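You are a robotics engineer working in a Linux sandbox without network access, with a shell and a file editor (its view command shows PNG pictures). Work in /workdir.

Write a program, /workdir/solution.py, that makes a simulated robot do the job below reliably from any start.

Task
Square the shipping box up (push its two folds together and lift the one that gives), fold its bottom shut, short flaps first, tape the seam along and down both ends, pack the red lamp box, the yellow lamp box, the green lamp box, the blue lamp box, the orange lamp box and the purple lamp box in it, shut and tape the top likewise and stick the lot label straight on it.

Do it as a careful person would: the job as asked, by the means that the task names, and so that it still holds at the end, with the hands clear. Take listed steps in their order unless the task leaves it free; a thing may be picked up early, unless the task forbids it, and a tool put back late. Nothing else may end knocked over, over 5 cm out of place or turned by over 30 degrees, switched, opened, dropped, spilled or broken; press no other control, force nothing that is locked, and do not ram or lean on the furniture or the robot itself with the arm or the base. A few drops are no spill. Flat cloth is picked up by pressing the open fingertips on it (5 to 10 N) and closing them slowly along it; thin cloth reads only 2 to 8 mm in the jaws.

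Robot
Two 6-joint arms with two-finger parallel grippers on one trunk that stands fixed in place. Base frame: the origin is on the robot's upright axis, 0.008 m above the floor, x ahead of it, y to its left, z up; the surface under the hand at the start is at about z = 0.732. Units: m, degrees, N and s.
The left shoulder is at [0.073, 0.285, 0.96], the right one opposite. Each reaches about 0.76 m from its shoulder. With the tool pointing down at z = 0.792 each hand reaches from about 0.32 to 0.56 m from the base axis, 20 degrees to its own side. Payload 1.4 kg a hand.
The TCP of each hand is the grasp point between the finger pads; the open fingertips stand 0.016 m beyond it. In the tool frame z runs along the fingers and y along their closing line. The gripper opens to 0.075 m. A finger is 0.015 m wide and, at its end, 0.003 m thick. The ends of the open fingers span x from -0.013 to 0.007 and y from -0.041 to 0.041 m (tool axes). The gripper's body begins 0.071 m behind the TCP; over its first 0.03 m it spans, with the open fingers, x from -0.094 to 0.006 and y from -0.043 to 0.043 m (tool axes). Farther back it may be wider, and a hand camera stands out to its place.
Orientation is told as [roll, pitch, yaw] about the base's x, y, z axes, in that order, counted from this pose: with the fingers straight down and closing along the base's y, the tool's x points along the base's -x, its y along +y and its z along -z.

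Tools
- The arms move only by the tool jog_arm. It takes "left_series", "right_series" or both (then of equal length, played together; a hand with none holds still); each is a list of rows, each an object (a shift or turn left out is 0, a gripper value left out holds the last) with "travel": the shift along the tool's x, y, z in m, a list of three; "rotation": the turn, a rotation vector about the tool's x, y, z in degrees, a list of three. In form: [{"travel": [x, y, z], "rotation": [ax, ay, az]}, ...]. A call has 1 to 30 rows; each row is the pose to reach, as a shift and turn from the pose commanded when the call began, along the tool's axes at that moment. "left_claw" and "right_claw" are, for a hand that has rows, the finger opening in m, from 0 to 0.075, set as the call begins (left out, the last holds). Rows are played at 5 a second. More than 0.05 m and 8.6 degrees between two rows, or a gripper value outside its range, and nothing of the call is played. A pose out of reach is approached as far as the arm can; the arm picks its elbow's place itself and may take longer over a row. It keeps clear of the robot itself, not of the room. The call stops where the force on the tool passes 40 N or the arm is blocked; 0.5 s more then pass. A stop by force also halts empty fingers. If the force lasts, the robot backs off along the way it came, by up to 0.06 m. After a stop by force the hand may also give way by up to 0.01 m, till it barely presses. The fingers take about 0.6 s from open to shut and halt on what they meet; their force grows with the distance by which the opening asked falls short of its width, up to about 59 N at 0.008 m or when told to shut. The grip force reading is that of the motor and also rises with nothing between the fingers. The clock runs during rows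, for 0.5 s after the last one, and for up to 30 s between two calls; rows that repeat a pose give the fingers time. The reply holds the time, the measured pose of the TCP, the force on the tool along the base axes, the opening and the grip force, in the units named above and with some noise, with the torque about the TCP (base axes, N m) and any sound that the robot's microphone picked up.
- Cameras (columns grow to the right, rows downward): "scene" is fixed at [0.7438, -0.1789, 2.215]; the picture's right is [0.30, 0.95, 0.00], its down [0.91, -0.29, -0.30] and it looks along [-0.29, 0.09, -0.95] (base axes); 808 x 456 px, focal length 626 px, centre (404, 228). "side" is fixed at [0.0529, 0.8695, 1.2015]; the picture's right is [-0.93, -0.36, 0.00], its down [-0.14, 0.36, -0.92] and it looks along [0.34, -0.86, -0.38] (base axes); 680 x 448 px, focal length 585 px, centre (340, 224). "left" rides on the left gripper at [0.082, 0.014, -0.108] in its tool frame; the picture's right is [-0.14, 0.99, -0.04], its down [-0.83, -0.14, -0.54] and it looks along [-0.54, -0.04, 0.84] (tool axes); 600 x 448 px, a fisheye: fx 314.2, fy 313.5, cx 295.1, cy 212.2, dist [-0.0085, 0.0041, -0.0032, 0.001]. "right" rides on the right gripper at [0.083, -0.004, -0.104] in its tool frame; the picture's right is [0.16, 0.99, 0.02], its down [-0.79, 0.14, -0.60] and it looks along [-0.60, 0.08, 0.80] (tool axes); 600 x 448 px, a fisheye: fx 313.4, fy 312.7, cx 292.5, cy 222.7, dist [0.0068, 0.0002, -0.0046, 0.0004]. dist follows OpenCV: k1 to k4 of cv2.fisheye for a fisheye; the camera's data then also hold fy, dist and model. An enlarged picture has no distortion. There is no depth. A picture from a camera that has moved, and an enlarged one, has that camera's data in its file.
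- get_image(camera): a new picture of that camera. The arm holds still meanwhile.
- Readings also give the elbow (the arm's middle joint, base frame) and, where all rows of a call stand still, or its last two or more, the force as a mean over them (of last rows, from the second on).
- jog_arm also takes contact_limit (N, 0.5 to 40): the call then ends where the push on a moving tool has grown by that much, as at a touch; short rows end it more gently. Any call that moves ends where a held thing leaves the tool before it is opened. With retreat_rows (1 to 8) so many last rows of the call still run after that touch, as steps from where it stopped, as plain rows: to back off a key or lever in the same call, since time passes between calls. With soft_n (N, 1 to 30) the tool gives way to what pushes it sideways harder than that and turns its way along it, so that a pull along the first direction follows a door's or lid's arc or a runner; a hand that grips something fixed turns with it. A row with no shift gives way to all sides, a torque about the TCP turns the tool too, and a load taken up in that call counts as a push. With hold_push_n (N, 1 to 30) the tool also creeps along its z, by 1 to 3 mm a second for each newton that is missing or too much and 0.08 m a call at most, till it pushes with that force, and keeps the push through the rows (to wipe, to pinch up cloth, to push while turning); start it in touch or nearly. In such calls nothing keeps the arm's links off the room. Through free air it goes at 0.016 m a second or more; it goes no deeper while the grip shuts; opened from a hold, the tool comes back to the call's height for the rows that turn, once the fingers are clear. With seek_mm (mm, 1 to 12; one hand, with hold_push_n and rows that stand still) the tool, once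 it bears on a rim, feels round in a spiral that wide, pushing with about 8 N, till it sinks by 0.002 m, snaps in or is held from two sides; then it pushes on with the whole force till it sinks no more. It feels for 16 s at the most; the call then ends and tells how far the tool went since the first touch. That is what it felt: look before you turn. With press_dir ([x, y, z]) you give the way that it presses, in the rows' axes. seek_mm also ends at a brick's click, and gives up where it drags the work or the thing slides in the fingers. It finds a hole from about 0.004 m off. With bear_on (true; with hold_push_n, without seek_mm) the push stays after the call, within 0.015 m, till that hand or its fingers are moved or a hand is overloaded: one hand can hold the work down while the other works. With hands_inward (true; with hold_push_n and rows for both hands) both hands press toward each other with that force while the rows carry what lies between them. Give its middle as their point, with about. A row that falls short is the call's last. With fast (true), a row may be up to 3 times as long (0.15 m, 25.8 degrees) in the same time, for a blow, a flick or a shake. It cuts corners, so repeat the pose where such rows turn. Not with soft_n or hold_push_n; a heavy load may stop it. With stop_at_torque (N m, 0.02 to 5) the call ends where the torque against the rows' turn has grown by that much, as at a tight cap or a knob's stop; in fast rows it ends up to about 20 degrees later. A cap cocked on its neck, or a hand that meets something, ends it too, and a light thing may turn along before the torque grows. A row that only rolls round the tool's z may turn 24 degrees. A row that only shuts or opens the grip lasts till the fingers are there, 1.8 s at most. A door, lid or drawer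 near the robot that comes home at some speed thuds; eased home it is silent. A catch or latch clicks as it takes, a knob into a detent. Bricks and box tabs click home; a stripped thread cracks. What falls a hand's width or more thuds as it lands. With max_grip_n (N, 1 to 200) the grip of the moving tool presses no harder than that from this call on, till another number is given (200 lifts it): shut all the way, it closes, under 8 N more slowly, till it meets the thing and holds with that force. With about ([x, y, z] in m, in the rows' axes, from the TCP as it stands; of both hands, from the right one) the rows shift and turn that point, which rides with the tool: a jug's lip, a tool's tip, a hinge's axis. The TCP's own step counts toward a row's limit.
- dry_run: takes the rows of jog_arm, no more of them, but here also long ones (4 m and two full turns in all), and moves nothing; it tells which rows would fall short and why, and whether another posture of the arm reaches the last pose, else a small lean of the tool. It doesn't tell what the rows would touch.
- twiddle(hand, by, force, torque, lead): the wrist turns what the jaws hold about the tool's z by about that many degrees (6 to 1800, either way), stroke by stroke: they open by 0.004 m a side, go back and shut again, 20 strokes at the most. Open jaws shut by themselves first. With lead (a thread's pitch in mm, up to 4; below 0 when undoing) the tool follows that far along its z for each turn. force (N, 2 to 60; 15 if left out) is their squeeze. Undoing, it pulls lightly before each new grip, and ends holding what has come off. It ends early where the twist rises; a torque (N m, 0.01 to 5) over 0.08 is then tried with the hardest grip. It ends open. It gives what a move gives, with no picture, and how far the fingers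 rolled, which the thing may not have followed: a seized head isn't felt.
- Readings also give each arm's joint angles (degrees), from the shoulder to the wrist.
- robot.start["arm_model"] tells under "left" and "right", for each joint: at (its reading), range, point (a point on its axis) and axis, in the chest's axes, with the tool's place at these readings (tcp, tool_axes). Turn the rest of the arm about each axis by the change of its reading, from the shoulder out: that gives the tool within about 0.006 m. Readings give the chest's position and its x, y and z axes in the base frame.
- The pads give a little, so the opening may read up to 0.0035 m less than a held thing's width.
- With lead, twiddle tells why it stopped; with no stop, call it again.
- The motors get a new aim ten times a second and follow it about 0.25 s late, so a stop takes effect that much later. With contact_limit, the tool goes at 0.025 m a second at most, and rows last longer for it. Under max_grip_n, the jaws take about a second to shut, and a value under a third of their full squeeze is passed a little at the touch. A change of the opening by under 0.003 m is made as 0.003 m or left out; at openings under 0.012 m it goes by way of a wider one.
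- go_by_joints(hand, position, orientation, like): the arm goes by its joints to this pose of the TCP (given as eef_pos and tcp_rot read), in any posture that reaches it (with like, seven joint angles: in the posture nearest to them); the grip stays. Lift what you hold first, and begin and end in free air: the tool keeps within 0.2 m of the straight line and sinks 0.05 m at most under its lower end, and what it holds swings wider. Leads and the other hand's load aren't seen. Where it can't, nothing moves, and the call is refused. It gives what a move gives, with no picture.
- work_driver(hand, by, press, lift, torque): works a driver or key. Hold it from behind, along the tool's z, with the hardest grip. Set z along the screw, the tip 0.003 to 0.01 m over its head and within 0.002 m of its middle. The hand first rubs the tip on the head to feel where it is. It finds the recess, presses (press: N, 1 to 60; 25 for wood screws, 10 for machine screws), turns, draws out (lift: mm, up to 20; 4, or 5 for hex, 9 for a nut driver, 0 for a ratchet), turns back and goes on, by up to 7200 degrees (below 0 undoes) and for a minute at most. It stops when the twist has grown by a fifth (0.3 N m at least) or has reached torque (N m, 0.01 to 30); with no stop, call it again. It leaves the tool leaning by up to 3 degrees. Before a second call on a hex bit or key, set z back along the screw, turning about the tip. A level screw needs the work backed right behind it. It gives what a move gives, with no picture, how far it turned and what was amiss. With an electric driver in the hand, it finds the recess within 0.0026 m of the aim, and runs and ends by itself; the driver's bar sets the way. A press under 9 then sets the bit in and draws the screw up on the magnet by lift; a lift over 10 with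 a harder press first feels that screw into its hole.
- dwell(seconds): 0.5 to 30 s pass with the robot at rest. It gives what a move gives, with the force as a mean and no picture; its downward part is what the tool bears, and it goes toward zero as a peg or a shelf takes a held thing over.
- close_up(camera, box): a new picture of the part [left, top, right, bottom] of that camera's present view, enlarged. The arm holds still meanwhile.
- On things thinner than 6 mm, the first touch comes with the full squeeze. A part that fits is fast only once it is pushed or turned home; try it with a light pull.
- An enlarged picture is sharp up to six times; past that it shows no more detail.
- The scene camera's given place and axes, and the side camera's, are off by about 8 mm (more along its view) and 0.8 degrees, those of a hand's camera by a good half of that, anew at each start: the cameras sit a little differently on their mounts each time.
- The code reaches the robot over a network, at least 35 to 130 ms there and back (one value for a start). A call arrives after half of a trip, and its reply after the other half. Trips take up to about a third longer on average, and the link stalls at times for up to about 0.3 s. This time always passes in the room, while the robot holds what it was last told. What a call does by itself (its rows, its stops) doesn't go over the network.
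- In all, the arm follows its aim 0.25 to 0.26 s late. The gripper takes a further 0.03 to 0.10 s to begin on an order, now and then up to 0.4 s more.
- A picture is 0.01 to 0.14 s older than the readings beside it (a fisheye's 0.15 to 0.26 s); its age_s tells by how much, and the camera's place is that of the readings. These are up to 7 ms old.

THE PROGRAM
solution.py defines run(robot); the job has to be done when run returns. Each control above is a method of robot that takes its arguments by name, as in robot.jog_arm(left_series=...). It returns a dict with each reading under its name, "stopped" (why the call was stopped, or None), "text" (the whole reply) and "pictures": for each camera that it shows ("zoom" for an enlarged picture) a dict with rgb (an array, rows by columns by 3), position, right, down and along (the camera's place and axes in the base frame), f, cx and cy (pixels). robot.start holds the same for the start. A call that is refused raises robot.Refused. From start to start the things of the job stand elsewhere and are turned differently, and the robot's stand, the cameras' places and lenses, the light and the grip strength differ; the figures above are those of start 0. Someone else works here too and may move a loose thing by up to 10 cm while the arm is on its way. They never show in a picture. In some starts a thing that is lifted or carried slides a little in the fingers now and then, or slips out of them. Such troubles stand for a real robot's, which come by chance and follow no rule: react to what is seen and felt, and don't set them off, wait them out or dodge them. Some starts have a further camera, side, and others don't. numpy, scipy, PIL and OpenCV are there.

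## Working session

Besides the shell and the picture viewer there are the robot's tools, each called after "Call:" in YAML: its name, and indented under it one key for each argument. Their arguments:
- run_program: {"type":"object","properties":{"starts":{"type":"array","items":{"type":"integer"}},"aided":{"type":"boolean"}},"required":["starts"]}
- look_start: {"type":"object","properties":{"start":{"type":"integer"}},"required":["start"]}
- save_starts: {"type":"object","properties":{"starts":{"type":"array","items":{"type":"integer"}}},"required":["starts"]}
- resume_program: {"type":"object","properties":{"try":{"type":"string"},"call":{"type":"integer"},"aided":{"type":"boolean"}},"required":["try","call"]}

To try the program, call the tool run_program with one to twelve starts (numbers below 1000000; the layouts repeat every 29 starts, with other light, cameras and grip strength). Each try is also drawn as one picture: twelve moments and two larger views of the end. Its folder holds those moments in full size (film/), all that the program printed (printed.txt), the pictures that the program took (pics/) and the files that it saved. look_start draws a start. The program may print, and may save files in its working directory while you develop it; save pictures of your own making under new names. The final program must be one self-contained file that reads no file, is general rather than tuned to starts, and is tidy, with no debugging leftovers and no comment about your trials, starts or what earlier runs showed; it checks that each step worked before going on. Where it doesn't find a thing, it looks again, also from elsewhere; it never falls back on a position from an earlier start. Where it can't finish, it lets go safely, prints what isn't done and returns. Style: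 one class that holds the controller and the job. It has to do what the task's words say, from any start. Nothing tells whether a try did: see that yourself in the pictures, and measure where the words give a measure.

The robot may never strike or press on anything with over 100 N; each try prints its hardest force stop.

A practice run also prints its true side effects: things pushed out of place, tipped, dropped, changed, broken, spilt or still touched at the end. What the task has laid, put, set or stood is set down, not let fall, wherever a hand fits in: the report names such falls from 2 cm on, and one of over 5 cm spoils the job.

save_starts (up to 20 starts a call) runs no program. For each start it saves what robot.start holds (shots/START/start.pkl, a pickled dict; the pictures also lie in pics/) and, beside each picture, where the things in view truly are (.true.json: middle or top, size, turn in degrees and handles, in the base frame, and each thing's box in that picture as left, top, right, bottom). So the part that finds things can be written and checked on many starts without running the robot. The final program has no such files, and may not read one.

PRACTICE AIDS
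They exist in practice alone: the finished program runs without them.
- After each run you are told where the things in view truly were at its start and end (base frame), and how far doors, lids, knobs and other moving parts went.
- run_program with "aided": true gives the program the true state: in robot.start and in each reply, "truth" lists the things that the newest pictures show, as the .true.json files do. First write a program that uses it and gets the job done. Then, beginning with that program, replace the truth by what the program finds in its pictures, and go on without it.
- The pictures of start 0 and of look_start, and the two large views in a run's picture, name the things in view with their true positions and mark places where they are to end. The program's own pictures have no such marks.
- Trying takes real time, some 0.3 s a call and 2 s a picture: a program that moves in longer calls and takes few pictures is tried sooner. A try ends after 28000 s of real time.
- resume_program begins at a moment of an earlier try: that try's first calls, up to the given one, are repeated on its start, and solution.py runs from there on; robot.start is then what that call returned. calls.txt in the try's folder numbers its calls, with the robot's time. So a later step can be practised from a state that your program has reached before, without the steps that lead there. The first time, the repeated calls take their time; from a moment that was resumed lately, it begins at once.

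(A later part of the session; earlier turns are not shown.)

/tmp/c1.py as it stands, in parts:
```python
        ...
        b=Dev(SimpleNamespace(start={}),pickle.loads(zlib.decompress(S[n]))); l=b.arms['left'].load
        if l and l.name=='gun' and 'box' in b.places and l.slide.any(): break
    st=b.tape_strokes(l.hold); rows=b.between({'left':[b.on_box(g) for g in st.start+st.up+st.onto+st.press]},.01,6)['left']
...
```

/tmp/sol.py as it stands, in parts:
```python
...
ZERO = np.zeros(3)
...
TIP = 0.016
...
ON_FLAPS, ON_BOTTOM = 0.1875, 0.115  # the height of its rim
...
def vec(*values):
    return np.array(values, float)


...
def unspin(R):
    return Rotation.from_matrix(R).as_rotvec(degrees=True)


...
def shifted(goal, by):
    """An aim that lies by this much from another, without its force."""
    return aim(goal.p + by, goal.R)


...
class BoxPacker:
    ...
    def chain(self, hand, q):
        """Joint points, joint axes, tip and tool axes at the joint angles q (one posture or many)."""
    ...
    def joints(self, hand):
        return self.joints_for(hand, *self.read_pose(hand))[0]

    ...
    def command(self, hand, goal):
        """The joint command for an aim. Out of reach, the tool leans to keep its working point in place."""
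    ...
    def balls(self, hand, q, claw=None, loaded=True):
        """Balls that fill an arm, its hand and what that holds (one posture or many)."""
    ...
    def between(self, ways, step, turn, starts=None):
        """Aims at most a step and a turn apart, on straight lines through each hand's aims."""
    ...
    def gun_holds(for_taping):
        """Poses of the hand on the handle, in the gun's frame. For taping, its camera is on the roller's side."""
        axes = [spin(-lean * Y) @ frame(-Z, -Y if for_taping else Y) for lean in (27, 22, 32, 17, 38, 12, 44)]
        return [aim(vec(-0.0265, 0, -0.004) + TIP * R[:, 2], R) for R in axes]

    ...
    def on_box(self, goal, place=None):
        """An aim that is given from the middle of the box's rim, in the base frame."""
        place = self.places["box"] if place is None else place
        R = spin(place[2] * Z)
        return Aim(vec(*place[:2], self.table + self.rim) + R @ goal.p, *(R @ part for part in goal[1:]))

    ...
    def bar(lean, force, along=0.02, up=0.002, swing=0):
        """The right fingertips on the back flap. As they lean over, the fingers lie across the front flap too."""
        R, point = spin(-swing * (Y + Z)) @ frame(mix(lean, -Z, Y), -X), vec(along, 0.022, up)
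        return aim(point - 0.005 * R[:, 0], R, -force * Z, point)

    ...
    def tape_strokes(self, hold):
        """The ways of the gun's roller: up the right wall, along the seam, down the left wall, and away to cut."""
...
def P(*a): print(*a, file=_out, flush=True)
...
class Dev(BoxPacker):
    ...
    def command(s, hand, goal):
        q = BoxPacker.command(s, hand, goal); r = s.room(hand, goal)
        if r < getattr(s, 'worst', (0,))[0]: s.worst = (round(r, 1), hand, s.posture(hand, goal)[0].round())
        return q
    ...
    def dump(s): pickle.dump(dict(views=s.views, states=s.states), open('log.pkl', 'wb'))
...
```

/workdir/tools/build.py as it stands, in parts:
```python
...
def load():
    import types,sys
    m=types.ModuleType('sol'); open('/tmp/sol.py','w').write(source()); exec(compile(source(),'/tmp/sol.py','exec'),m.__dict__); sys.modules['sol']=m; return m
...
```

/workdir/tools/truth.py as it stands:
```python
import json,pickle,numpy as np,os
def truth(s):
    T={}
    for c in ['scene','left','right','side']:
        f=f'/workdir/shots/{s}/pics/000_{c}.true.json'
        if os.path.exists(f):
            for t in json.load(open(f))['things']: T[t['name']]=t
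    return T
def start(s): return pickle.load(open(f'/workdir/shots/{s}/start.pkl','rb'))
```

```bash
cd /workdir && cat src/40_survey.py src/35_shapes.py
```

```text
    # ------------------------------------------------------------------ finding the things

    def learn_card_colour(self, view):
        pixels = self.project(view, self.patch(vec(0.48, 0, self.table), 0.26, 0.36))
        rgb = self.sample(self.smooth(view), pixels)[self.sample(self.unhidden(view), pixels) > 0.5]
        tint = self.tint(rgb)
        warm = (tint[:, 0] > tint[:, 2] + 0.02) & (tint[:, 1] > tint[:, 2] + 0.015) & (tint[:, 2] > 0.2)
        self.card = dict.fromkeys(self.lenses, np.median(rgb[warm & (rgb[:, 0] > 0.6 * np.percentile(rgb[:, 0], 90))], 0))

    def spot_carton(self, view, guess, reach):
        """The place of the lying carton. A guess with a fourth number is of one that has been opened by that angle."""
        def shape(place):
            return [corners(block) for block in self.lying_carton(*place)]
        flat = len(guess) == 3
        likeness = self.likeness(view, self.card[view.camera], 0.028, 0.4) if flat else self.shaded_card(view)
        place, score = self.search(view, likeness, shape, guess, reach, guess[2] + np.arange(-51, 52, 3))
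        place, met = self.fit([view], [likeness], self.flat_faces if flat else shape, place, (0.02, 0.02, 5, 20)[:len(guess)])
        return place if score > 0.4 and met > 0.5 else None

    def spot_box(self, view, guess, reach):
        """The place of the standing box, whose flaps may lean a little more or less than thought."""
        def shape(numbers):
            return [corners(block) for block in self.standing_box(numbers[:4], numbers[4:])]
        likeness, guess, spreads = self.shaded_card(view), np.r_[guess, self.flaps], (0.01, 0.01, 4, 2, 2, 2, 2, 2)
        place, met = self.fit([view], [likeness], shape, guess, spreads)
        if met < 0.7:
            start, _ = self.search(view, likeness, shape, guess, reach, guess[2] + np.arange(-48, 49, 4))
            place, met = max((place, met), self.fit([view], [likeness], shape, start, spreads), key=lambda fit: fit[1])
        P("   box", place.round(3), round(met, 2))
        return place[:4] if met > 0.5 else None

    def spot_gun(self, view, guess, reach):
        def shape(place):
            return self.gun_faces(*self.lying_gun(place))
        likeness = self.only_hue(view, "blue")
        place, score = self.search(view, likeness, shape, guess, reach, np.arange(-180, 180, 6))
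        place, met = self.fit([view], [likeness], shape, place, (0.01, 0.01, 10), (8, 4))
        return place if score > 0.5 and met > 0.5 else None

    def spot_label(self, view, guess, reach):
        def shape(place):
            return [corners(self.label_block(place))]
        likeness = self.paper(view, self.label_block(guess).centre)
        place, score = self.search(view, likeness, shape, guess, reach, np.arange(-180, 0, 6))
        place, met = self.fit([view], [likeness], shape, place, (0.01, 0.01, 10, 0.001), (8, 4))
        return place if score > 0.5 and met > 0.55 else None

    def spot_lamp(self, name, view, guess, reach):
        """The place of a lamp box by its upper face, which glare may make pale."""
        def top(place):
            return [corners(self.lamp_block(place))[slice(4) if place[5] else slice(1, 8, 2)]]
        size = min(150, np.ptp(self.project(view, top(vec(*guess[:5], 0))[0]), axis=0).mean())
        kernel, light = np.ones((2 * int(size / 12) + 1,) * 2), self.smooth(view).max(-1)
        for palest in (0.33, 0.2):
            likeness = self.hue_likeness(view, name, palest)
            place, score = self.search(view, cv2.morphologyEx(likeness, cv2.MORPH_CLOSE, kernel), top, guess, reach,
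                                       np.arange(0, 90 + guess[5], 10), LAMP_SIDE if guess[5] else LAMP_HEIGHT)
            middle = self.project(view, self.patch(top(place)[0].mean(0), 0.015, 0.015, 0.002))
            lit = np.clip(20 * (light / (1 + np.percentile(self.sample(light, middle), 35)) - 0.8), -1, likeness)
            place, met = self.fit([view], [cv2.morphologyEx(np.float32(lit), cv2.MORPH_CLOSE, kernel)], top, place,
                                  (0.01, 0.01, 20, 0.001, 0.0003, 0), (int(size / 8) + 3, 4))
            if score > 0.55 and met > 0.55:
                return place
        return None

    def looks(self, hand, area, near):
        """Views of an area: as things stand, with the arm out of the way, and from its hand."""
        if near:
            yield self.look(hand)
        yield self.look("scene", area)
        self.stand_back(hand, area)
        yield self.look("scene", area)
        for middle in area[[12, 6, 8, 18, 16]]:
            for q in self.viewpoints(hand, middle + (area - area.mean(0)) / 4, 2, 0.35):
                self.travel(hand, self.pose_at(hand, q))
                yield self.look(hand)

    def locate(self, name, hand, guess=None, reach=0.13, near=False):
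        """Finds a thing that lies within reach of where it was last seen, or of a guess."""
        spot, size = {"carton": (self.spot_carton, 0.2), "box": (self.spot_box, 0.12), "gun": (self.spot_gun, 0.08),
                      "label": (self.spot_label, 0.04)}.get(name, (partial(self.spot_lamp, name), 0.02))
        guess = self.places[name] if guess is None else guess
        area = self.patch(vec(*guess[:2], self.table + 0.05), reach + size, reach + size, (reach + size) / 2)
        for view in self.looks(hand, area.reshape(-1, 3), near):
            place = spot(view, guess, reach)
            if place is not None:
                return self.note(name, place)
        raise RuntimeError(f"the {title(name)} isn't to be seen")

    def follow_box(self):
        """Keeps track of the box while a hand holds it."""
        place = self.places["box"]
        area = self.patch(vec(*place[:2], self.table + 0.1), 0.2, 0.2, 0.2).reshape(-1, 3)
        seen = self.spot_box(self.look("scene", area), place, 0.07)
        self.note("box", place if seen is None else seen)

    def approach(self, name, aims_at, claw=0, near=False):
        """Brings hands to the aims for a thing's place, and looks again till the thing is still in that place."""
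        for _ in range(5):
            goals = aims_at(self.places[name])
            for hand, goal in goals.items():
                self.travel(hand, goal, claw)
            new = aims_at(self.locate(name, hand, near=near))
            if all(alike(goals[hand], new[hand]) for hand in goals):
                for hand in goals:
                    if not alike(self.pose(hand), new[hand]):
                        self.travel(hand, new[hand], claw)
                return self.places[name]
        raise RuntimeError(f"the {title(name)} doesn't stay in its place")

    def things_moved(self):
        """Looks over the lamp boxes that stand on the table, and tells whether one has been moved."""
        view, moved = self.look("scene", self.patch(vec(0.48, -0.3, self.table), 0.25, 0.35, 0.05).reshape(-1, 3)), False
        for name in HUES.keys() & self.obstacles.keys():
            place = self.spot_lamp(name, view, self.places[name], 0.12)
            if place is not None and np.linalg.norm((place - self.places[name])[:2]) > 0.012:
                moved = True
                self.note(name, place)
        return moved

    def note(self, name, place):
        """Keeps a thing's place in mind, also as an obstacle."""
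        self.places[name] = place
        if name == "carton":
            self.obstacles[name] = self.lying_carton(*place)
        elif name == "box":
            self.obstacles[name] = self.standing_box(place)
        elif name == "gun":
            self.obstacles[name] = self.gun_blocks(*self.lying_gun(place))
        elif name == "label":
            self.obstacles[name] = [self.label_block(place)]
            if place[3] < ON_BOTTOM - 0.02:
                self.obstacles["feeder"] = [self.feeder_block(place)]
        else:
            self.obstacles[name] = [self.lamp_block(place)]
        return place

    def map_table(self, views):
        """Maps the table's top and what stands on it besides the things of the job."""
        def distances(mask):
            return MAP_CELL * cv2.distanceTransform(np.uint8(~mask), cv2.DIST_L2, 5)

        def wide_parts(mask, *size):
            return cv2.morphologyEx(np.uint8(mask), cv2.MORPH_OPEN, np.ones(size)) > 0

        grid = self.patch(vec(*(MAP_CORNER + (0.6, 1)), self.table), 0.6, 1, MAP_CELL)
        bare, covered = np.zeros((2,) + grid.shape[:2], bool)
        for view in views:
            pixels = self.project(view, grid)
            hue, saturation, value, table = self.hues(view)
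            things = self.outline(view, [corners(block._replace(half=block.half + 0.015))
                                         for name in (*self.places, "feeder") for block in self.obstacles[name]])[0]
            seen = self.unhidden(view)
            bare |= self.sample(seen * (np.abs(hue - table) < 12) * (saturation > 0.35) * (value > 0.06), pixels) > 0.5
            covered |= self.sample(seen * (1 - things), pixels) > 0.5
        rim = cv2.convexHull(np.int32(np.argwhere(wide_parts(bare & (grid[..., 0] > 0.2), 5, 5))[:, ::-1]))
        top = cv2.fillConvexPoly(np.zeros(bare.shape, np.uint8), rim, 1) > 0
        low = wide_parts(top & covered & ~bare, 3, 3)
        tall = wide_parts(low | (~top & (grid[..., 0] > 0.7)), 11, 45)
        self.inland, self.clutter = distances(~top), [(distances(low), FEEDER[2]), (distances(tall), 0.27)]
        R = spin(-wrap(cv2.minAreaRect(rim)[2], 90) * Z)
        wall = (grid[top] @ R[:, 1]).min() - 0.04
        self.obstacles["room"] = [Block((wall - 0.5) * R[:, 1] + Z, R, vec(2, 0.5, 1))]
        self.obstacles["table"] = [Block(vec(0.8, 0, self.table - 0.5), np.eye(3), vec(0.6, 1, 0.5))]

    def survey(self):
        """Finds everything that the job needs."""
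        for hand in HANDS:
            self.stand_back(hand)
        self.learn_card_colour(self.look("scene"))
        self.calibrate()
        self.home = self.locate("gun", "left", vec(0.46, 0.33, 0), 0.26)
        self.locate("label", "left", vec(0.46, 0.48, 0, FEEDER[2]), 0.24)
        for name in HUES:
            self.locate(name, "right", vec(0.5, -0.34, 0, LAMP_SIDE, LAMP_HEIGHT, 0), 0.3)
        self.map_table([self.look("scene")])
        for hand in HANDS:
            self.feel_table(hand)

    # ------------------------------------------------------------------ the things' shapes

    @staticmethod
    def carton(centre, R, corner=90, upper=(0, 0, 0, 0), lower=(0, 0, 0, 0)):
        """The carton's panels. R holds u, a and the tube's axis; flaps count front, right, back, left."""
        u, a, axis = R.T
        slant = mix(corner, u, a)
        blocks = []
        for side, along, over in zip(range(4), (u, slant, -u, -slant), (-slant, u, slant, -u)):
            length, apart = (WIDTH, LENGTH) if side % 2 else (LENGTH, WIDTH)
            height = HEIGHT - 2 * BOARD * (side % 2)
            outward = np.cross(along, axis)
            middle = centre + apart / 2 * over + BOARD / 2 * outward
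            blocks.append(Block(middle, frame(axis, outward), vec(length, BOARD, height) / 2))
            for end, angle in ((axis, upper[side]), (-axis, lower[side])):
                flap = mix(angle, end, -outward)
                blocks.append(Block(middle + height / 2 * end + FLAP / 2 * flap, frame(flap, np.cross(flap, along)),
                                    vec(length - 0.006, BOARD, FLAP) / 2))
        return blocks

    def lying_carton(self, x, y, yaw, corner=2):
        """The carton on its front wall, whose middle is at x, y."""
        u = mix(yaw, X, Y)
        centre = vec(x, y, self.table + BOARD) + WIDTH / 2 * mix(corner, u, Z)
        return self.carton(centre, np.stack([u, Z, np.cross(u, Z)], 1), corner)

    def flat_faces(self, place):
        """The faces of the flat carton that the light falls on, with their rounded edges."""
        blocks = [block._replace(half=block.half + (0.0012, 0, 0.0017)) for block in self.lying_carton(*place)]
        return ([corners(block._replace(half=block.half - 0.012 * X)) for block in blocks[:6]]
                + [corners(block)[[2, 3, 6, 7]] for block in blocks[6:]])

    def lying_gun(self, place):
        """The front end of the handle and the gun's axes: x along the handle, z along the roll's axle."""
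        return vec(*place[:2], self.table + GUN_HALF), spin(place[2] * Z)

    @staticmethod
    def gun_faces(p, R):
        """The gun's blue parts: the handle and the face of the hub."""
        hub = HUB + 0.025 * Z + 0.0365 * mix(np.arange(0, 360, 15)[:, None], X, Y)
        handle = [corners(HANDLE._replace(half=HANDLE.half - 0.004 * (1 - axis))) for axis in (X, Y, Z)]
        return [p + np.vstack(handle) @ R.T, p + hub @ R.T]

    @staticmethod
    def gun_blocks(p, R):
        parts = [HANDLE, Block(vec(0.138, -0.008, 0), spin(-35 * Z), vec(0.055, 0.022, GUN_HALF)),
                 Block(HUB, np.eye(3), vec(0.055, 0.04, GUN_HALF)), Block(HUB, np.eye(3), vec(0.04, 0.055, GUN_HALF))]
        return [Block(p + R @ part.centre, R @ part.R, part.half) for part in parts]

    def lamp_block(self, place):
        """A lamp box that stands, or that is tipped over by 90 degrees."""
        x, y, yaw, side, height, tipped = place
        return Block(vec(x, y, self.table + (side if tipped else height) / 2), spin(yaw * Z) @ spin(tipped * Y),
                     vec(side, side, height) / 2)

    def label_block(self, place):
        return Block(vec(*place[:2], self.table + place[3]), spin(place[2] * Z), LABEL / 2)

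    def feeder_block(self, place):
        R = spin(place[2] * Z)
        return Block(vec(*place[:2], self.table) + R @ (0, 0.039, FEEDER[2] / 2), R, FEEDER / 2)

    def standing_box(self, place, flaps=None):
        """The squared carton, which stands on its open flaps or on its shut bottom."""
        centre = vec(*place[:2], self.table + self.rim - HEIGHT / 2)
        return self.carton(centre, spin(place[2] * Z), place[3], self.flaps if flaps is None else flaps, [90 * (self.rim == ON_BOTTOM)] * 4)
```

```bash
cd /workdir && sed -i "s/l.slide.any()/np.any(getattr(l,'slide',0))/" /tmp/c1.py && timeout 500 ./py /tmp/c1.py 2>&1 | cut -c1-260 | head -40; cat tools/off.py | head -70
```

```text
104_start0 181 [  0.428   0.045 -70.801] lean 18 offs [-3.3 -1.8 -1.6] [ 1.1 -0.1 -2.8]
  true 58 58 59 57 54 55 56 56 56 57 59 61 64 65 72 73 74 76 78 78 76 74 57
  nomi 65 66 66 64 61 63 63 67 66 68 69 71 73 76 80 82 83 84 86 86 84 83 66 (61, 13, 9)
  body 54/104 40/97 26/89 26/90 26/92 27/93 27/95 15 [[0.134, -0.076, 0.965], [0.157, -0.006, 0.954]]
104_start1 178 [  0.442   0.012 -77.362] lean 18 offs [-0.7 -1.1  0.8] [-0.7 -1.4  3.7]
  true 56 58 58 56 52 53 55 54 53 54 56 59 62 63 73 73 75 77 80 80 78 76 51
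  nomi 49 49 49 47 45 46 47 51 50 52 54 56 58 59 66 65 67 70 73 72 70 68 50 (45, 14, 9)
  body 67/114 53/107 38/99 38/100 37/101 36/102 36/103 15 [[0.146, -0.07, 0.974], [0.172, -0.002, 0.958]]
104_start2 190 [  0.409   0.037 -74.603] lean 14 offs [-1.   0.4  1.7] [ 1.1 -0.9  0.1]
  true 46 42 39 41 41 40 39 41 43 46 50 53 53 56 58 61 63 64 62 60 46
  nomi 50 47 44 45 47 48 47 48 50 53 56 60 60 62 64 66 69 69 67 65 52 (44, 14, 9)
  body 31/90 17/82 3/73 3/74 2/75 2/76 2/77 15 [[0.117, -0.063, 0.986], [0.134, 0.006, 0.966]]
104_start7 182 [  0.416   0.056 -74.667] lean 13 offs [ 0.5  0.8 -0.9] [ 3.3  0.6 -4.1]
  true 44 45 47 44 41 42 41 40 39 41 43 46 50 54 55 57 61 64 67 68 66 63 46
  nomi 55 57 58 54 52 52 52 52 50 53 55 58 61 65 66 68 72 76 79 80 77 74 56 (50, 15, 11)
  body 33/87 19/79 4/71 3/71 3/72 2/73 2/74 15 [[0.118, -0.048, 0.993], [0.133, 0.022, 0.974]]
104_start9 182 [  0.413   0.06  -72.194] lean 20 offs [-1.6  0.7  1.4] [0.2 1.8 0.8]
  true 61 63 63 61 59 60 59 49 49 50 52 54 58 59 71 73 75 78 81 78 77 76 48
  nomi 65 66 67 65 62 63 63 48 48 49 51 53 56 59 69 76 78 81 83 75 74 73 45 (45, 22, 12)
  body 45/96 31/89 17/81 17/82 17/83 17/84 17/85 15 [[0.128, -0.057, 0.968], [0.148, 0.012, 0.952]]
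093_start6 173 [  0.448   0.035 -72.688] lean 44 offs [-0.   0.6 -1.6] [ 1.1 -0.6  3.9]
  true 178 175 171 166 163 160 158 156 154 153 152 153 151 143 137 133 132 134 131 127 125 127 131 137 145 151 154 156 154 153 44 52 56 56 58 60 63 66 70 74 79 80 80 78 76 73 68 62 61 59 59 59 62 61 65 67 70 73 75 75 73 77 80 84 83 81 79 66
  nomi 177 175 172 170 167 164 161 158 156 155 155 156 154 145 139 135 133 135 135 131 129 131 134 140 145 148 152 155 154 154 45 51 56 57 58 60 63 66 70 75 79 81 81 79 77 74 70 63 62 61 60 60 63 61 65 68 70 73 75 75 74 76 80 83 82 80 78 66 (45, 51, 46)
  body 74/114 60/107 45/100 45/101 45/103 45/104 45/106 18 [[0.15, -0.069, 0.968], [0.176, -0.0, 0.957]]
096_start6 466 [  0.461   0.012 -70.702] lean 29 offs [-0.   0.6 -1.6] [ 1.1 -0.6  3.9]
  true 38 37 36 35 34 36 38 45 45 46 48 51 53 56 56 57 62 68 72 70 69 66 47
  nomi 37 37 36 35 33 35 37 45 44 46 48 50 52 55 55 55 60 66 71 71 68 64 46 (33, 13, 8)
  body 49/131 48/124 42/118 39/121 36/123 33/126 31/129 15 [[0.177, -0.079, 0.956], [0.207, -0.022, 0.919]]
"""offline access: from off import *; b,views=replay(run[,key])"""
import sys,os,glob,types; sys.path[:0]=['/workdir/tools']; import build,dev
os.makedirs('/tmp/dry',exist_ok=True); os.chdir('/tmp/dry')
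_src=build.source()+open('/workdir/tools/harness.py').read(); open('/tmp/sol.py','w').write(_src); exec(compile(_src,'/tmp/sol.py','exec'))
def replay(run,key='end'):
    d,n,st=dev.getstate(run,key); b=Dev(SimpleNamespace(start={}),pickle.loads(zlib.decompress(st)))
    if not hasattr(b,"card"): b.card=dict.fromkeys(b.lenses,b.colours["card"])
    V=_unpack(pickle.load(open(d+'/log.pkl','rb'))['views'])
    F=sorted([f for f in glob.glob(d+'/pics/*.png') if '/000_' not in f],key=lambda f:int(f.split('/')[-1].split('_')[0]))[-len(V):]
    for v,f in zip(V,F):
        v.rgb=cv2.imread(f)[...,::-1].copy()
        if not hasattr(v,'postures'): c=Dev(SimpleNamespace(start={}),pickle.loads(zlib.decompress(dev.getstate(run,v.n)[2]))); v.postures=[(h,c.joints(h),.075) for h in HANDS]
    return b,V
def draw(b,v,solids,im=None,col=(0,0,255)):
    im=v.rgb[...,::-1].copy() if im is None else im; _,w,n=b.outline(v,solids,3)
    for p in b.project(v,w@np.vstack(solids)): cv2.circle(im,tuple(np.round(p).astype(int).tolist()),1,col,-1)
    return im
def mont(ims,cols,size=None):
    size=size or ims[0].shape[1::-1]; ims=[cv2.resize(i if i.ndim==3 else cv2.cvtColor(np.uint8(127+127*i),cv2.COLOR_GRAY2BGR),size,interpolation=cv2.INTER_AREA) for i in ims]; ims+=[ims[0]*0]*(-len(ims)%cols)
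    cv2.imwrite('/workdir/view/a.png',np.vstack([np.hstack(ims[i:i+cols]) for i in range(0,len(ims),cols)]))
import truth as T
def shot(n):
    """a packer on a saved start whose looks give the start pictures"""
    import dry2
    b=Dev(dry2.Fake(T.start(n))); b.truth=T.truth(n); b.table=min(t['foot_top_z'][0] for t in b.truth.values() if 'foot_top_z' in t)
    return b
def calibrated(run):
    b,V=replay(run); f=f'/tmp/cal_{run}.pkl'
    if not os.path.exists(f): b.flat,m=b.adjust(V[3:],b.flat); pickle.dump(b.state(),open(f,'wb'))
    b=Dev(SimpleNamespace(start={}),pickle.loads(zlib.decompress(pickle.load(open(f,'rb'))))); return b,V
def scene(n):
    """a surveyed packer for a saved start, on the kinematic stand-in"""
    b=shot(n); v=b.look('scene'); b.learn_card_colour(v); f=f'/workdir/shots/{n}/scene.pkl'; t=b.truth
    if not os.path.exists(f):
        i=t['shipping box inside']; pl={'carton':vec(*(vec(*i['top'])+.049*mix(i['yaw']+90,X,Y))[:2],i['yaw'])}; A=[];B=[]
        def pair(p,q,z): 
            if p is not None and np.linalg.norm(p[:2]-q[:2])<.045: A.append(b.project(v,vec(*p[:2],z))); B.append(vec(*q[:2],z))
        pair(b.spot_carton(v,pl['carton'],.06),pl['carton'],b.table+.01)
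        l=t['lot label']; pl['label']=vec(*l['centre'][:2],l['yaw'],.075); pair(b.spot_label(v,pl['label'],.06),pl['label'],b.table+.075)
        for k in HUES:
            l=t.get(k+' lamp box') or T.truth((n+29)%58).get(k+' lamp box') if n<11 or n>28 else t.get(k+' lamp box')
            if l: pl[k]=vec(*l['centre'][:2],l['yaw'],*l['size'][1:]); pair(b.spot_lamp(k,v,pl[k],.05),pl[k],b.table+pl[k][4])
        def r(x): b.camera_errors['scene']=x*(.008,.008,.015,.6,.6,.6); return np.r_[(b.project(v,np.array(B))-A).ravel(),x]
        r(least_squares(r,np.zeros(6),loss='soft_l1').x)
        g=b.spot_gun(v,vec(.46,.33,0),.28)
        if n==12: g=replay('076_start12')[0].places['gun']
        if n==23: c,V=calibrated('075_start23'); g=c.spot_gun(V[1],vec(.46,.33,0),.28)
        if g is None: sh=lambda p:b.gun_faces(*b.lying_gun(p)); g=b.search(v,b.hue_likeness(v,'blue'),sh,vec(.46,.33,0),.28,np.arange(-90,90,3))[0]
        pl['gun']=g; pickle.dump((b.camera_errors['scene'],pl),open(f,'wb'))
    b.camera_errors['scene'],pl=pickle.load(open(f,'rb'))
    for k,p in pl.items(): b.note(k,p)
    b.map_table([v]); b.top_view=b.sample(v.rgb,b.project(v,b.patch(vec(.5,0,b.table),.4,.75,.0038)))[::-1,::-1,::-1].copy()
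    for h in HANDS: b.stand_back(h)
    return b
def plot(b,blocks,col=(0,0,255),im=None):
    im=b.top_view if im is None else im
    for k in blocks: c=corners(k); cv2.polylines(im,[cv2.convexHull(np.int32(np.c_[.75-c[:,1],.9-c[:,0]]/.0038))],True,col)
    return im
def label(im,t): cv2.putText(im,str(t),(3,im.shape[0]-5),0,.42,(255,255,255)); return im
def pretend(b):
    """stand-in that finds things where it believes them to be, and logs the worst room and gap of all moves"""
    b.locate=lambda name,hand,*a,**k:b.places[name]; b.things_moved=lambda:False; b.expect=b.follow_box=b.peek=b.mark=lambda *a,**k:None; b.seat=lambda *a:np.zeros(6); b.roller_miss=lambda:ZERO; b.look=lambda *a:None; b.log=[]; mv=b.move; fo=b.fold; b.short=b.peek; b.fold=lambda *a:fo(*a) or True
    def move(ways,*a,**k):
        rows=b.between(ways,.02,8); mv(ways,*a,**k); f=[f for f in traceback.extract_stack() if f.filename=='/tmp/sol.py' and f.name not in('move_both','work','fold','unroll','roll_on_wall')][-1]; who=(__import__('re').findall(r'strokes(\.\w+)',f.line)+[f.name])[0]
        Q={h:np.array([b.posture(h,g)[0] for g in rows[h]]) for h in ways}
        for h in ways:
            room=min(b.room(h,g) for g in rows[h]); B=b.balls(h,Q[h])[:,2:]
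            gaps={n:min(block_gap(B,x).min() for x in bl) for n,bl in b.obstacles.items() if n not in('carton','box','table')}
            gaps['clutter']=b.gap(B,list(b.obstacles)).min(); o=OTHER[h]; C=[b.command(h,g) for g in rows[h]]
            gaps['arm']=min(ball_gap(b.balls(h,q,None,False),b.balls(o,b.command(o,rows[o][i]) if o in ways else b.arms[o].commanded,None,False)) for i,q in enumerate(C))-.02
```

```bash
cd /workdir && ls runs/104_start2 && grep -n "would meet" -r runs/*/printed.txt runs/*/out.txt 2>/dev/null | cut -c1-420 | head -30; cat tools/harness.py
```

```text
calls.txt
film
film.png
log.pkl
out.txt
pics
printed.txt
solution.py
runs/054_start3/out.txt:23:right hand out of reach, approached as far as the arm can: row 10 (row 10: the arm would meet the other arm; short by 0.01 m and 2.0 degrees)
runs/057_start3/out.txt:15:!!!! SHORT ['right hand out of reach, approached as far as the arm can: row 9 (row 9: the arm would meet the other arm; short by 0.009 m and 2.0 degrees)']
runs/057_start3/out.txt:16:!!!! SHORT ['left hand out of reach, approached as far as the arm can: row 1 (row 1: the arm would meet the other arm; short by 0.009 m and 1.0 degrees)']
runs/057_start3/out.txt:19:!!!! SHORT ['left hand out of reach, approached as far as the arm can: row 1 (row 1: the arm would meet the other arm; short by 0.01 m and 1.0 degrees)']
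runs/057_start3/out.txt:22:!!!! SHORT ['left hand out of reach, approached as far as the arm can: row 1 (row 1: the arm would meet the other arm; short by 0.009 m and 1.0 degrees)']
runs/058_start3/out.txt:2:!!!! SHORT ['right hand out of reach, approached as far as the arm can: row 10 (row 10: the arm would meet the other arm; short by 0.011 m and 2.0 degrees)']
runs/058_start3/out.txt:3:!!!! SHORT ['left hand out of reach, approached as far as the arm can: row 1 (row 1: the arm would meet the other arm; short by 0.007 m and 1.0 degrees)']
runs/058_start3/out.txt:6:!!!! SHORT ['left hand out of reach, approached as far as the arm can: row 1 (row 1: the arm would meet the other arm; short by 0.01 m and 1.0 degrees)']
runs/058_start3/out.txt:9:!!!! SHORT ['left hand out of reach, approached as far as the arm can: row 1 (row 1: the arm would meet the other arm; short by 0.009 m and 1.0 degrees)']
runs/058_start3/out.txt:12:!!!! SHORT ['left hand out of reach, approached as far as the arm can: row 1 (row 1: the arm would meet the other arm; short by 0.01 m and 0.0 degrees)']
runs/058_start3/out.txt:15:!!!! SHORT ['left hand out of reach, approached as far as the arm can: row 1 (row 1: the arm would meet the other arm; short by 0.01 m and 0.0 degrees)']
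runs/060_start3/out.txt:2:!!!! SHORT ["right hand out of reach, approached as far as the arm can: row 28 (row 28: the arm would meet the robot's body; short by 0.012 m and 1.0 degrees)"]
runs/075_start20/out.txt:6:[18] !! left hand out of reach, approached as far as the arm can: row 12 (row 12: the arm would meet the robot's body; short by 0.009 m and 7.0 degrees)
runs/104_start2/out.txt:52:[189] !! left hand out of reach, approached as far as the arm can: row 6 (row 6: the arm would meet the other arm; short by 0.012 m and 0.0 degrees)
runs/104_start7/out.txt:55:[191] !! right hand out of reach, approached as far as the arm can: row 16 (row 16: the arm would meet the robot's body; short by 0.009 m and 0.0 degrees)

# ======================================================================= dev harness
import pickle, base64, zlib, traceback, time
np.set_printoptions(precision=4, suppress=True, linewidth=190)
_out = open('out.txt', 'w')
def P(*a): print(*a, file=_out, flush=True)
def _pack(o):
    if isinstance(o, Aim): return ('__Aim', tuple(o))
    if isinstance(o, Block): return ('__Block', tuple(o))
    if isinstance(o, SimpleNamespace): return ('__NS', _pack(vars(o)))
    if isinstance(o, dict): return {k: _pack(v) for k, v in o.items()}
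    if isinstance(o, (list, tuple)): return type(o)(_pack(v) for v in o)
    return o
def _unpack(o):
    if isinstance(o, tuple) and len(o) == 2 and isinstance(o[0], str) and o[0].startswith('__'):
        return Aim(*o[1]) if o[0] == '__Aim' else Block(*o[1]) if o[0] == '__Block' else SimpleNamespace(**_unpack(o[1]))
    if isinstance(o, dict): return {k: _unpack(v) for k, v in o.items()}
    if isinstance(o, (list, tuple)): return type(o)(_unpack(v) for v in o)
    return o
class Halt(BaseException): pass
class Dev(BoxPacker):
    def __init__(s, robot, state=None):
        s.views = []; s.states = {}; s.truth = {t['name']: t for t in robot.start.get('truth', [])}; s.fresh = {}; s.n = 0
        if state: s.__dict__.update(_unpack(state)); s.robot = robot
        else: BoxPacker.__init__(s, robot)
        for k in HUES:
            if k in s.places and len(s.places[k]) == 5: s.places[k] = np.r_[s.places[k], 0]
        for l in s.lenses.values():
            if 'shape' in l: l['rgb'] = np.zeros(l['shape'], np.uint8)
    def state(s):
        d = {k: v for k, v in vars(s).items() if k not in ('robot', 'views', 'states') and not callable(v)}
        d['reply'] = {k: v for k, v in s.reply.items() if k not in ('pictures', 'truth')}
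        d['lenses'] = {c: dict({k: v for k, v in l.items() if k != 'rgb'}, shape=l['rgb'].shape) for c, l in s.lenses.items()}
        return zlib.compress(pickle.dumps(_pack(d)))
    def note(s, k, p): return BoxPacker.note(s, k, np.r_[p, 0] if k in HUES and len(p) == 5 else p)
    def mark(s, tag=''):
        s.states[s.n] = s.state()
        if tag: P(f'== [{s.n}] t={s.reply.get("clock")} {tag}'); s.states[tag] = s.n
    def call(s, tool, **k):
        s.n += 1
        try: r = BoxPacker.call(s, tool, **k)
        except s.robot.Refused as e: P(f'[{s.n}] REFUSED', tool, str(e)[:150]); raise
        if 'truth' in r: s.fresh = {t['name']: t for t in r['truth']}; s.truth.update(s.fresh)
        for l in r['text'].split('\n'):
            if any(w in l for w in ('stopped', 'out of reach', 'leant')) or ('heard' in l and l.strip('heard: rip,')): P(f'[{s.n}] !!', l[:170])
        return r
    def look(s, *a, **k):
        v = BoxPacker.look(s, *a, **k); v.n = s.n
        s.views.append(_pack(SimpleNamespace(**{k: x for k, x in vars(v).items() if k != 'rgb'}, truth=s.fresh))); s.mark()
        return v
    def command(s, hand, goal):
        q = BoxPacker.command(s, hand, goal); r = s.room(hand, goal)
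        if r < getattr(s, 'worst', (0,))[0]: s.worst = (round(r, 1), hand, s.posture(hand, goal)[0].round())
        return q
    def move(s, *a, **k):
        s.worst = (0,); BoxPacker.move(s, *a, **k); s.mark()
        if s.worst[0] < -2: P(f'[{s.n}] reach', *s.worst)
    def travel(s, *a, **k):
        s.worst = (0,); BoxPacker.travel(s, *a, **k); s.mark()
        if s.worst[0] < -2: P(f'[{s.n}] reach (travel)', *s.worst)
    def short(s, tag=''):
        t = s.fresh; b = t.get('shipping box', {})
        P(f'  [{s.n}] {tag} T:', b.get('centre'), b.get('yaw'), b.get('tilt'), 'in', t.get('shipping box inside', {}).get('top'), 'th', [v['now'] for k, v in t.items() if 'wall' in k][:2],
          ' '.join(k[13] + k.split()[3][0] + '=' + str(int(v['now'])) for k, v in sorted(t.items()) if 'flap' in k))
    def peek(s, tag='', at=None, size=0.16, camera='side'):
        at = vec(0.44, 0.03, 0.85) if at is None else at
        s.look(camera if camera in s.lenses else 'scene', corners(Block(at, np.eye(3), np.full(3, size)))); s.short(tag)
    def dump(s): pickle.dump(dict(views=s.views, states=s.states), open('log.pkl', 'wb'))
def run(robot):
    s = Dev(robot, STATE and pickle.loads(zlib.decompress(base64.b64decode(STATE))))
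    try: main(s)
    except BaseException: P('ABORT', traceback.format_exc()[-900:])
    s.mark('end'); s.dump()
```

```bash
cd /workdir && cat > /tmp/c2.py <<'E'
from off import *
def pairs(b,ql,qr,k=6):
    A,B=b.balls('left',ql,None,False),b.balls('right',qr,None,False)
    D=cdist(A[:,:3],B[:,:3])-A[:,3:]-B[:,3]; o=np.argsort(D.ravel())[:k]; return [(round(D.ravel()[t]*1000),*map(int,np.unravel_index(t,D.shape))) for t in o]
d='/workdir/runs/104_start2'; S=pickle.load(open(d+'/log.pkl','rb'))['states']
for n in (186,187,188,190):
    if n not in S: continue
    b=Dev(SimpleNamespace(start={}),pickle.loads(zlib.decompress(S[n])))
    print(n,b.joints('left').round(1),b.arms['left'].commanded.round(1),b.joints('right').round(1),b.arms['right'].commanded.round(1))
    if n==188:
        st=b.tape_strokes(b.arms['left'].load.hold); Q=[b.command('left',g) for g in b.between({'left':[b.on_box(g) for g in st.start]},.01,6)['left']]
    for a in b.arms.values(): a.offsets=a.offsets*0; a.shift=ZERO
    print('  act/act',pairs(b,b.joints('left'),b.joints('right')));print('  act/cmd',pairs(b,b.joints('left'),b.arms['right'].commanded))
    if n==188:
        for q in Q: print(q.round(1),pairs(b,q,b.arms['right'].commanded,3),pairs(b,q,b.joints('right'),3))
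        print(b.chain('left',Q[5])[0].round(3),b.chain('left',Q[5])[2].round(3)); print(b.chain('right',b.arms['right'].commanded)[0].round(3))
E
./py /tmp/c2.py | cut -c1-250; ls runs/104_start2/film
```

```text
186 [ 58.8  25.   71.3  22.9 156.6  48.3] [ 58.9  23.4  70.1  18.5 158.2  49.8] [ 59.7  25.3 121.7 -42.4 148.3   2.4] [ 59.9  31.6 125.8 -26.1 144.9   1.7]
  act/act [(51, 15, 11), (52, 15, 10), (54, 18, 11), (55, 18, 10), (60, 14, 10), (62, 14, 11)]
  act/cmd [(51, 15, 9), (52, 15, 10), (53, 18, 9), (55, 18, 10), (56, 14, 9), (61, 16, 9)]
188 [ 58.8  24.9  71.4  22.8 156.6  48.2] [ 58.9  23.4  70.1  18.5 158.2  49.8] [ 59.7  25.3 121.6 -42.3 148.3   2.4] [ 59.9  31.6 125.8 -26.1 144.9   1.7]
  act/act [(51, 15, 11), (52, 15, 10), (54, 18, 11), (55, 18, 10), (61, 14, 10), (63, 14, 11)]
  act/cmd [(51, 15, 9), (52, 15, 10), (54, 18, 9), (55, 18, 10), (56, 14, 9), (61, 16, 9)]
[ 59.2  25.4  68.1  19.8 158.8  48.8] [(53, 15, 9), (56, 18, 9), (59, 14, 9)] [(56, 15, 10), (59, 18, 10), (60, 15, 11)]
[ 59.5  27.5  66.   21.1 159.4  47.9] [(52, 15, 9), (53, 14, 9), (55, 18, 9)] [(54, 15, 10), (57, 18, 10), (58, 15, 11)]
[ 59.7  29.7  63.6  22.6 160.   47. ] [(49, 14, 9), (52, 15, 9), (53, 14, 8)] [(54, 14, 10), (54, 15, 10), (57, 18, 10)]
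[ 60.   32.   61.1  24.2 160.5  46.1] [(45, 14, 9), (49, 14, 8), (53, 15, 9)] [(49, 14, 10), (54, 15, 10), (55, 14, 11)]
[ 59.9  31.1  64.7  21.5 160.5  46. ] [(42, 14, 9), (48, 14, 10), (49, 14, 8)] [(45, 14, 10), (48, 14, 11), (52, 15, 11)]
[ 59.8  30.3  68.1  18.8 160.4  45.8] [(39, 14, 9), (43, 14, 10), (49, 15, 10)] [(42, 14, 10), (42, 14, 11), (47, 15, 11)]
[ 59.6  28.5  70.9  17.4 160.2  45.5] [(41, 14, 9), (44, 14, 10), (46, 15, 10)] [(43, 14, 11), (44, 14, 10), (45, 15, 11)]
[ 59.4  26.8  73.6  16.1 160.   45.2] [(43, 14, 9), (45, 15, 10), (45, 14, 10)] [(43, 15, 11), (44, 14, 11), (46, 14, 10)]
[[ 0.06   0.3    0.96 ]
 [ 0.07   0.283  0.96 ]
 [ 0.137  0.168  1.188]
 [ 0.263 -0.049  1.212]
 [ 0.296 -0.106  1.178]
 [ 0.296 -0.106  1.178]] [ 0.469 -0.083  1.11 ]
[[ 0.06  -0.3    0.96 ]
 [ 0.07  -0.283  0.96 ]
 [ 0.14  -0.163  1.185]
 [ 0.215 -0.034  0.982]
 [ 0.243  0.014  0.933]
 [ 0.243  0.014  0.933]]
190 [ 59.5  33.3  62.6  30.5 157.   47.5] [ 59.5  33.3  62.6  30.5 157.   47.5] [ 59.7  25.3 121.5 -42.1 148.4   2.5] [ 59.9  31.6 125.8 -26.1 144.9   1.7]
  act/act [(45, 14, 10), (47, 14, 11), (49, 15, 11), (50, 13, 11), (52, 13, 10), (53, 18, 11)]
  act/cmd [(42, 14, 9), (47, 14, 10), (49, 13, 9), (51, 15, 10), (51, 14, 8), (52, 13, 10)]
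00_0s.png
01_16s.png
02_45s.png
03_64s.png
04_84s.png
05_104s.png
06_151s.png
07_187s.png
08_220s.png
09_276s.png
10_344s.png
11_384s.png
```

```bash
cd /workdir && ls dev | tail -5; cat tools/dev.py | head -30; grep -n "dry_run" -r exp/*.py | head -5; cat > dev/d40.py <<'E'
import re
def probe(s,rows):
    args={}
    for h,q in rows.items():
        o,ax=s.chain(h,s.arms[h].commanded)[2:]; p,R=s.chain(h,np.array(q))[2:]
        T=(p-TIP*R[:,:,2]-o)@ax+TIP*Z
        args[h+'_series']=[{'travel':t.tolist(),'rotation':r.tolist()} for t,r in zip(T,unspin(ax.T@R))]
    try: return s.robot.dry_run(**args)['text']
    except s.robot.Refused as e: return 'REF '+str(e)
def main(s):
    rng=np.random.default_rng(1); out=[]
    for i in range(260):
        s.rim=ON_FLAPS if i%2 else ON_BOTTOM
        pl=vec(rng.uniform(.39,.48),rng.uniform(0,.08),rng.uniform(-85,-60),90); hold=s.gun_holds(True)[rng.integers(6)]; st=s.tape_strokes(hold); ob=lambda g:s.on_box(g,pl)
        if i<180:
            qr=s.command('right',ob(s.bar(80,19,swing=rng.uniform(0,20)))); g=ob([st.start[1],st.up[1],st.press[0]][i%3])
            Q=[s.command('left',g._replace(p=g.p+d*vec(.5,0,1))) for d in np.r_[.07,np.linspace(.035,-.07,29)]]
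            rows={'left':Q,'right':[qr]*30}
        else:
            g=ob(st.give_way[2+i%4//2]); rows={'left':[s.command('left',shifted(s.arms['left'].goal,vec(0,.2,.05)))]*30,'right':[s.command('right',g._replace(p=g.p+d*X)) for d in np.r_[.06,np.linspace(.04,-.08,29)]]}
        t=probe(s,rows); out.append((rows,t))
        if i in(0,1,2,181,182): P(t[:600])
    pickle.dump(out,open('probe.pkl','wb'))
E
./py tools/dev.py d40 104_start2 188
```

```text
d3.py
d4.py
d5.py
d7.py
d9.py
"""dev.py script [runprefix call|tag]: builds solution.py = src + harness + dev/script.py"""
import sys,glob,pickle,base64,os; sys.path[:0]=['/workdir/tools']; import build
def text(script,state=None):
    return build.source()+open('/workdir/tools/harness.py').read()+f'STATE={state and base64.b64encode(state)!r}\n'+(open('/workdir/tools/logs.py').read() if os.path.exists('/workdir/tools/logs.py') else '')+open(f'/workdir/dev/{script}.py').read()
def getstate(run,key):
    d=glob.glob(f'/workdir/runs/{run}')+glob.glob(f'/workdir/runs/{run}*'); S=pickle.load(open(d[0]+'/log.pkl','rb'))['states']; n=int(key) if str(key).isdigit() else S[key]
    return d[0],n,S[n]
if __name__=='__main__':
    st=None
    if len(sys.argv)>2: d,n,st=getstate(*sys.argv[2:4]); print(d,n)
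    open('/workdir/solution.py','w').write(text(sys.argv[1],st))
exp/e1.py:12:    r=b.call('dry_run',left_series=[{'travel':[-0.5,0,0]}]); print(r['text'],r.keys())
/workdir/runs/104_start2 188
```

Call:
resume_program:
  try: "104_start2"
  call: 188
  aided: true

```text
start 2: the program ran to its end; ended at 431 s after 260 calls; force stops 0; side effects: small carton back bottom is still touched; sc gun is still touched; small carton front bottom is still touched; picture: runs/105_start2/film.png
truly, at the start (base frame, m): shipping box middle [0.429, 0.145, 0.745], turned -77.0 degrees; red lamp box middle [0.451, -0.41, 0.785], turned 179.0 degrees; shipping box inside top [0.38, 0.134, 0.822], turned -77.0 degrees; yellow lamp box middle [0.359, -0.21, 0.785], turned 90.0 degrees; green lamp box middle [0.455, -0.294, 0.785], turned -42.0 degrees; blue lamp box middle [0.486, -0.196, 0.785], turned 94.0 degrees; orange lamp box middle [0.569, -0.193, 0.785], turned -45.0 degrees; purple lamp box middle [0.582, -0.324, 0.785], turned -174.0 degrees; lot label middle [0.554, 0.525, 0.818], turned -90.0 degrees; shipping box front bottom flap middle [0.337, 0.125, 0.745], turned to 0.0 degrees (shut 90.0, open 0.0); shipping box left bottom flap middle [0.333, 0.16, 0.752], turned to 0.0 degrees (shut 90.0, open 0.0); shipping box back bottom flap middle [0.371, -0.022, 0.754], turned to 0.0 degrees (shut 90.0, open 0.0); shipping box right bottom flap middle [0.382, -0.055, 0.748], turned to -0.0 degrees (shut 90.0, open 0.0); shipping box left wall middle [0.421, 0.18, 0.752], turned to 2.0 degrees (shut 90.0, open 0.0); shipping box back wall middle [0.462, -0.001, 0.754], turned to 178.0 degrees (shut 90.0, open 0.0); shipping box right wall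 middle [0.47, -0.035, 0.748], turned to 2.0 degrees (shut 90.0, open 0.0)
truly, at the end (base frame, m): shipping box middle [0.339, 0.021, 0.875], turned -75.0 degrees; red lamp box middle [0.451, -0.41, 0.785], turned 179.0 degrees; shipping box inside top [0.413, 0.041, 0.924], turned -75.0 degrees; yellow lamp box middle [0.359, -0.21, 0.785], turned 90.0 degrees; green lamp box middle [0.455, -0.294, 0.785], turned -42.0 degrees; blue lamp box middle [0.486, -0.196, 0.785], turned 94.0 degrees; orange lamp box middle [0.569, -0.193, 0.785], turned -45.0 degrees; purple lamp box middle [0.582, -0.324, 0.785], turned -174.0 degrees; lot label middle [0.554, 0.525, 0.818], turned -90.0 degrees; shipping box back bottom flap middle [0.452, 0.045, 0.93], turned to 90.3 degrees (shut 90.0, open 0.0); shipping box front bottom flap middle [0.376, 0.031, 0.932], turned to 88.5 degrees (shut 90.0, open 0.0); shipping box right bottom flap middle [0.434, -0.033, 0.927], turned to 90.0 degrees (shut 90.0, open 0.0); blue tape gun middle [0.45, -0.104, 1.086], turned -71.0 degrees; shipping box left bottom flap middle [0.393, 0.109, 0.927], turned to 90.0 degrees (shut 90.0, open 0.0); shipping box back wall middle [0.489, 0.055, 0.875], turned to 92.6 degrees (shut 90.0, open 0.0); shipping box right wall middle [0.443, -0.07, 0.875], turned to 87.4 degrees (shut 90.0, open 0.0)
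truly, parts that move: shipping box front bottom flap turns from 90 (shut) to 0 (open) degrees: 0 at the start, -6.4 to 90.3 on the way, 88.5 at the end; shipping box left bottom flap turns from 90 (shut) to 0 (open) degrees: 0 at the start, 0 to 109.6 on the way, 90 at the end; shipping box back bottom flap turns from 90 (shut) to 0 (open) degrees: 0 at the start, -6 to 90.3 on the way, 90.3 at the end; shipping box right bottom flap turns from 90 (shut) to 0 (open) degrees: -0 at the start, -0.1 to 110.4 on the way, 90 at the end; shipping box left wall turns from 90 (shut) to 0 (open) degrees: 2 at the start, 2 to 135 on the way, 87.4 at the end; shipping box back wall turns from 90 (shut) to 0 (open) degrees: 178 at the start, 45 to 178 on the way, 92.6 at the end; shipping box right wall turns from 90 (shut) to 0 (open) degrees: 2 at the start, 2 to 135 on the way, 87.4 at the end; shipping box left top flap turns from 90 (shut) to 0 (open) degrees: 0 at the start, 0 to 0.8 on the way, 0.8 at the end
```

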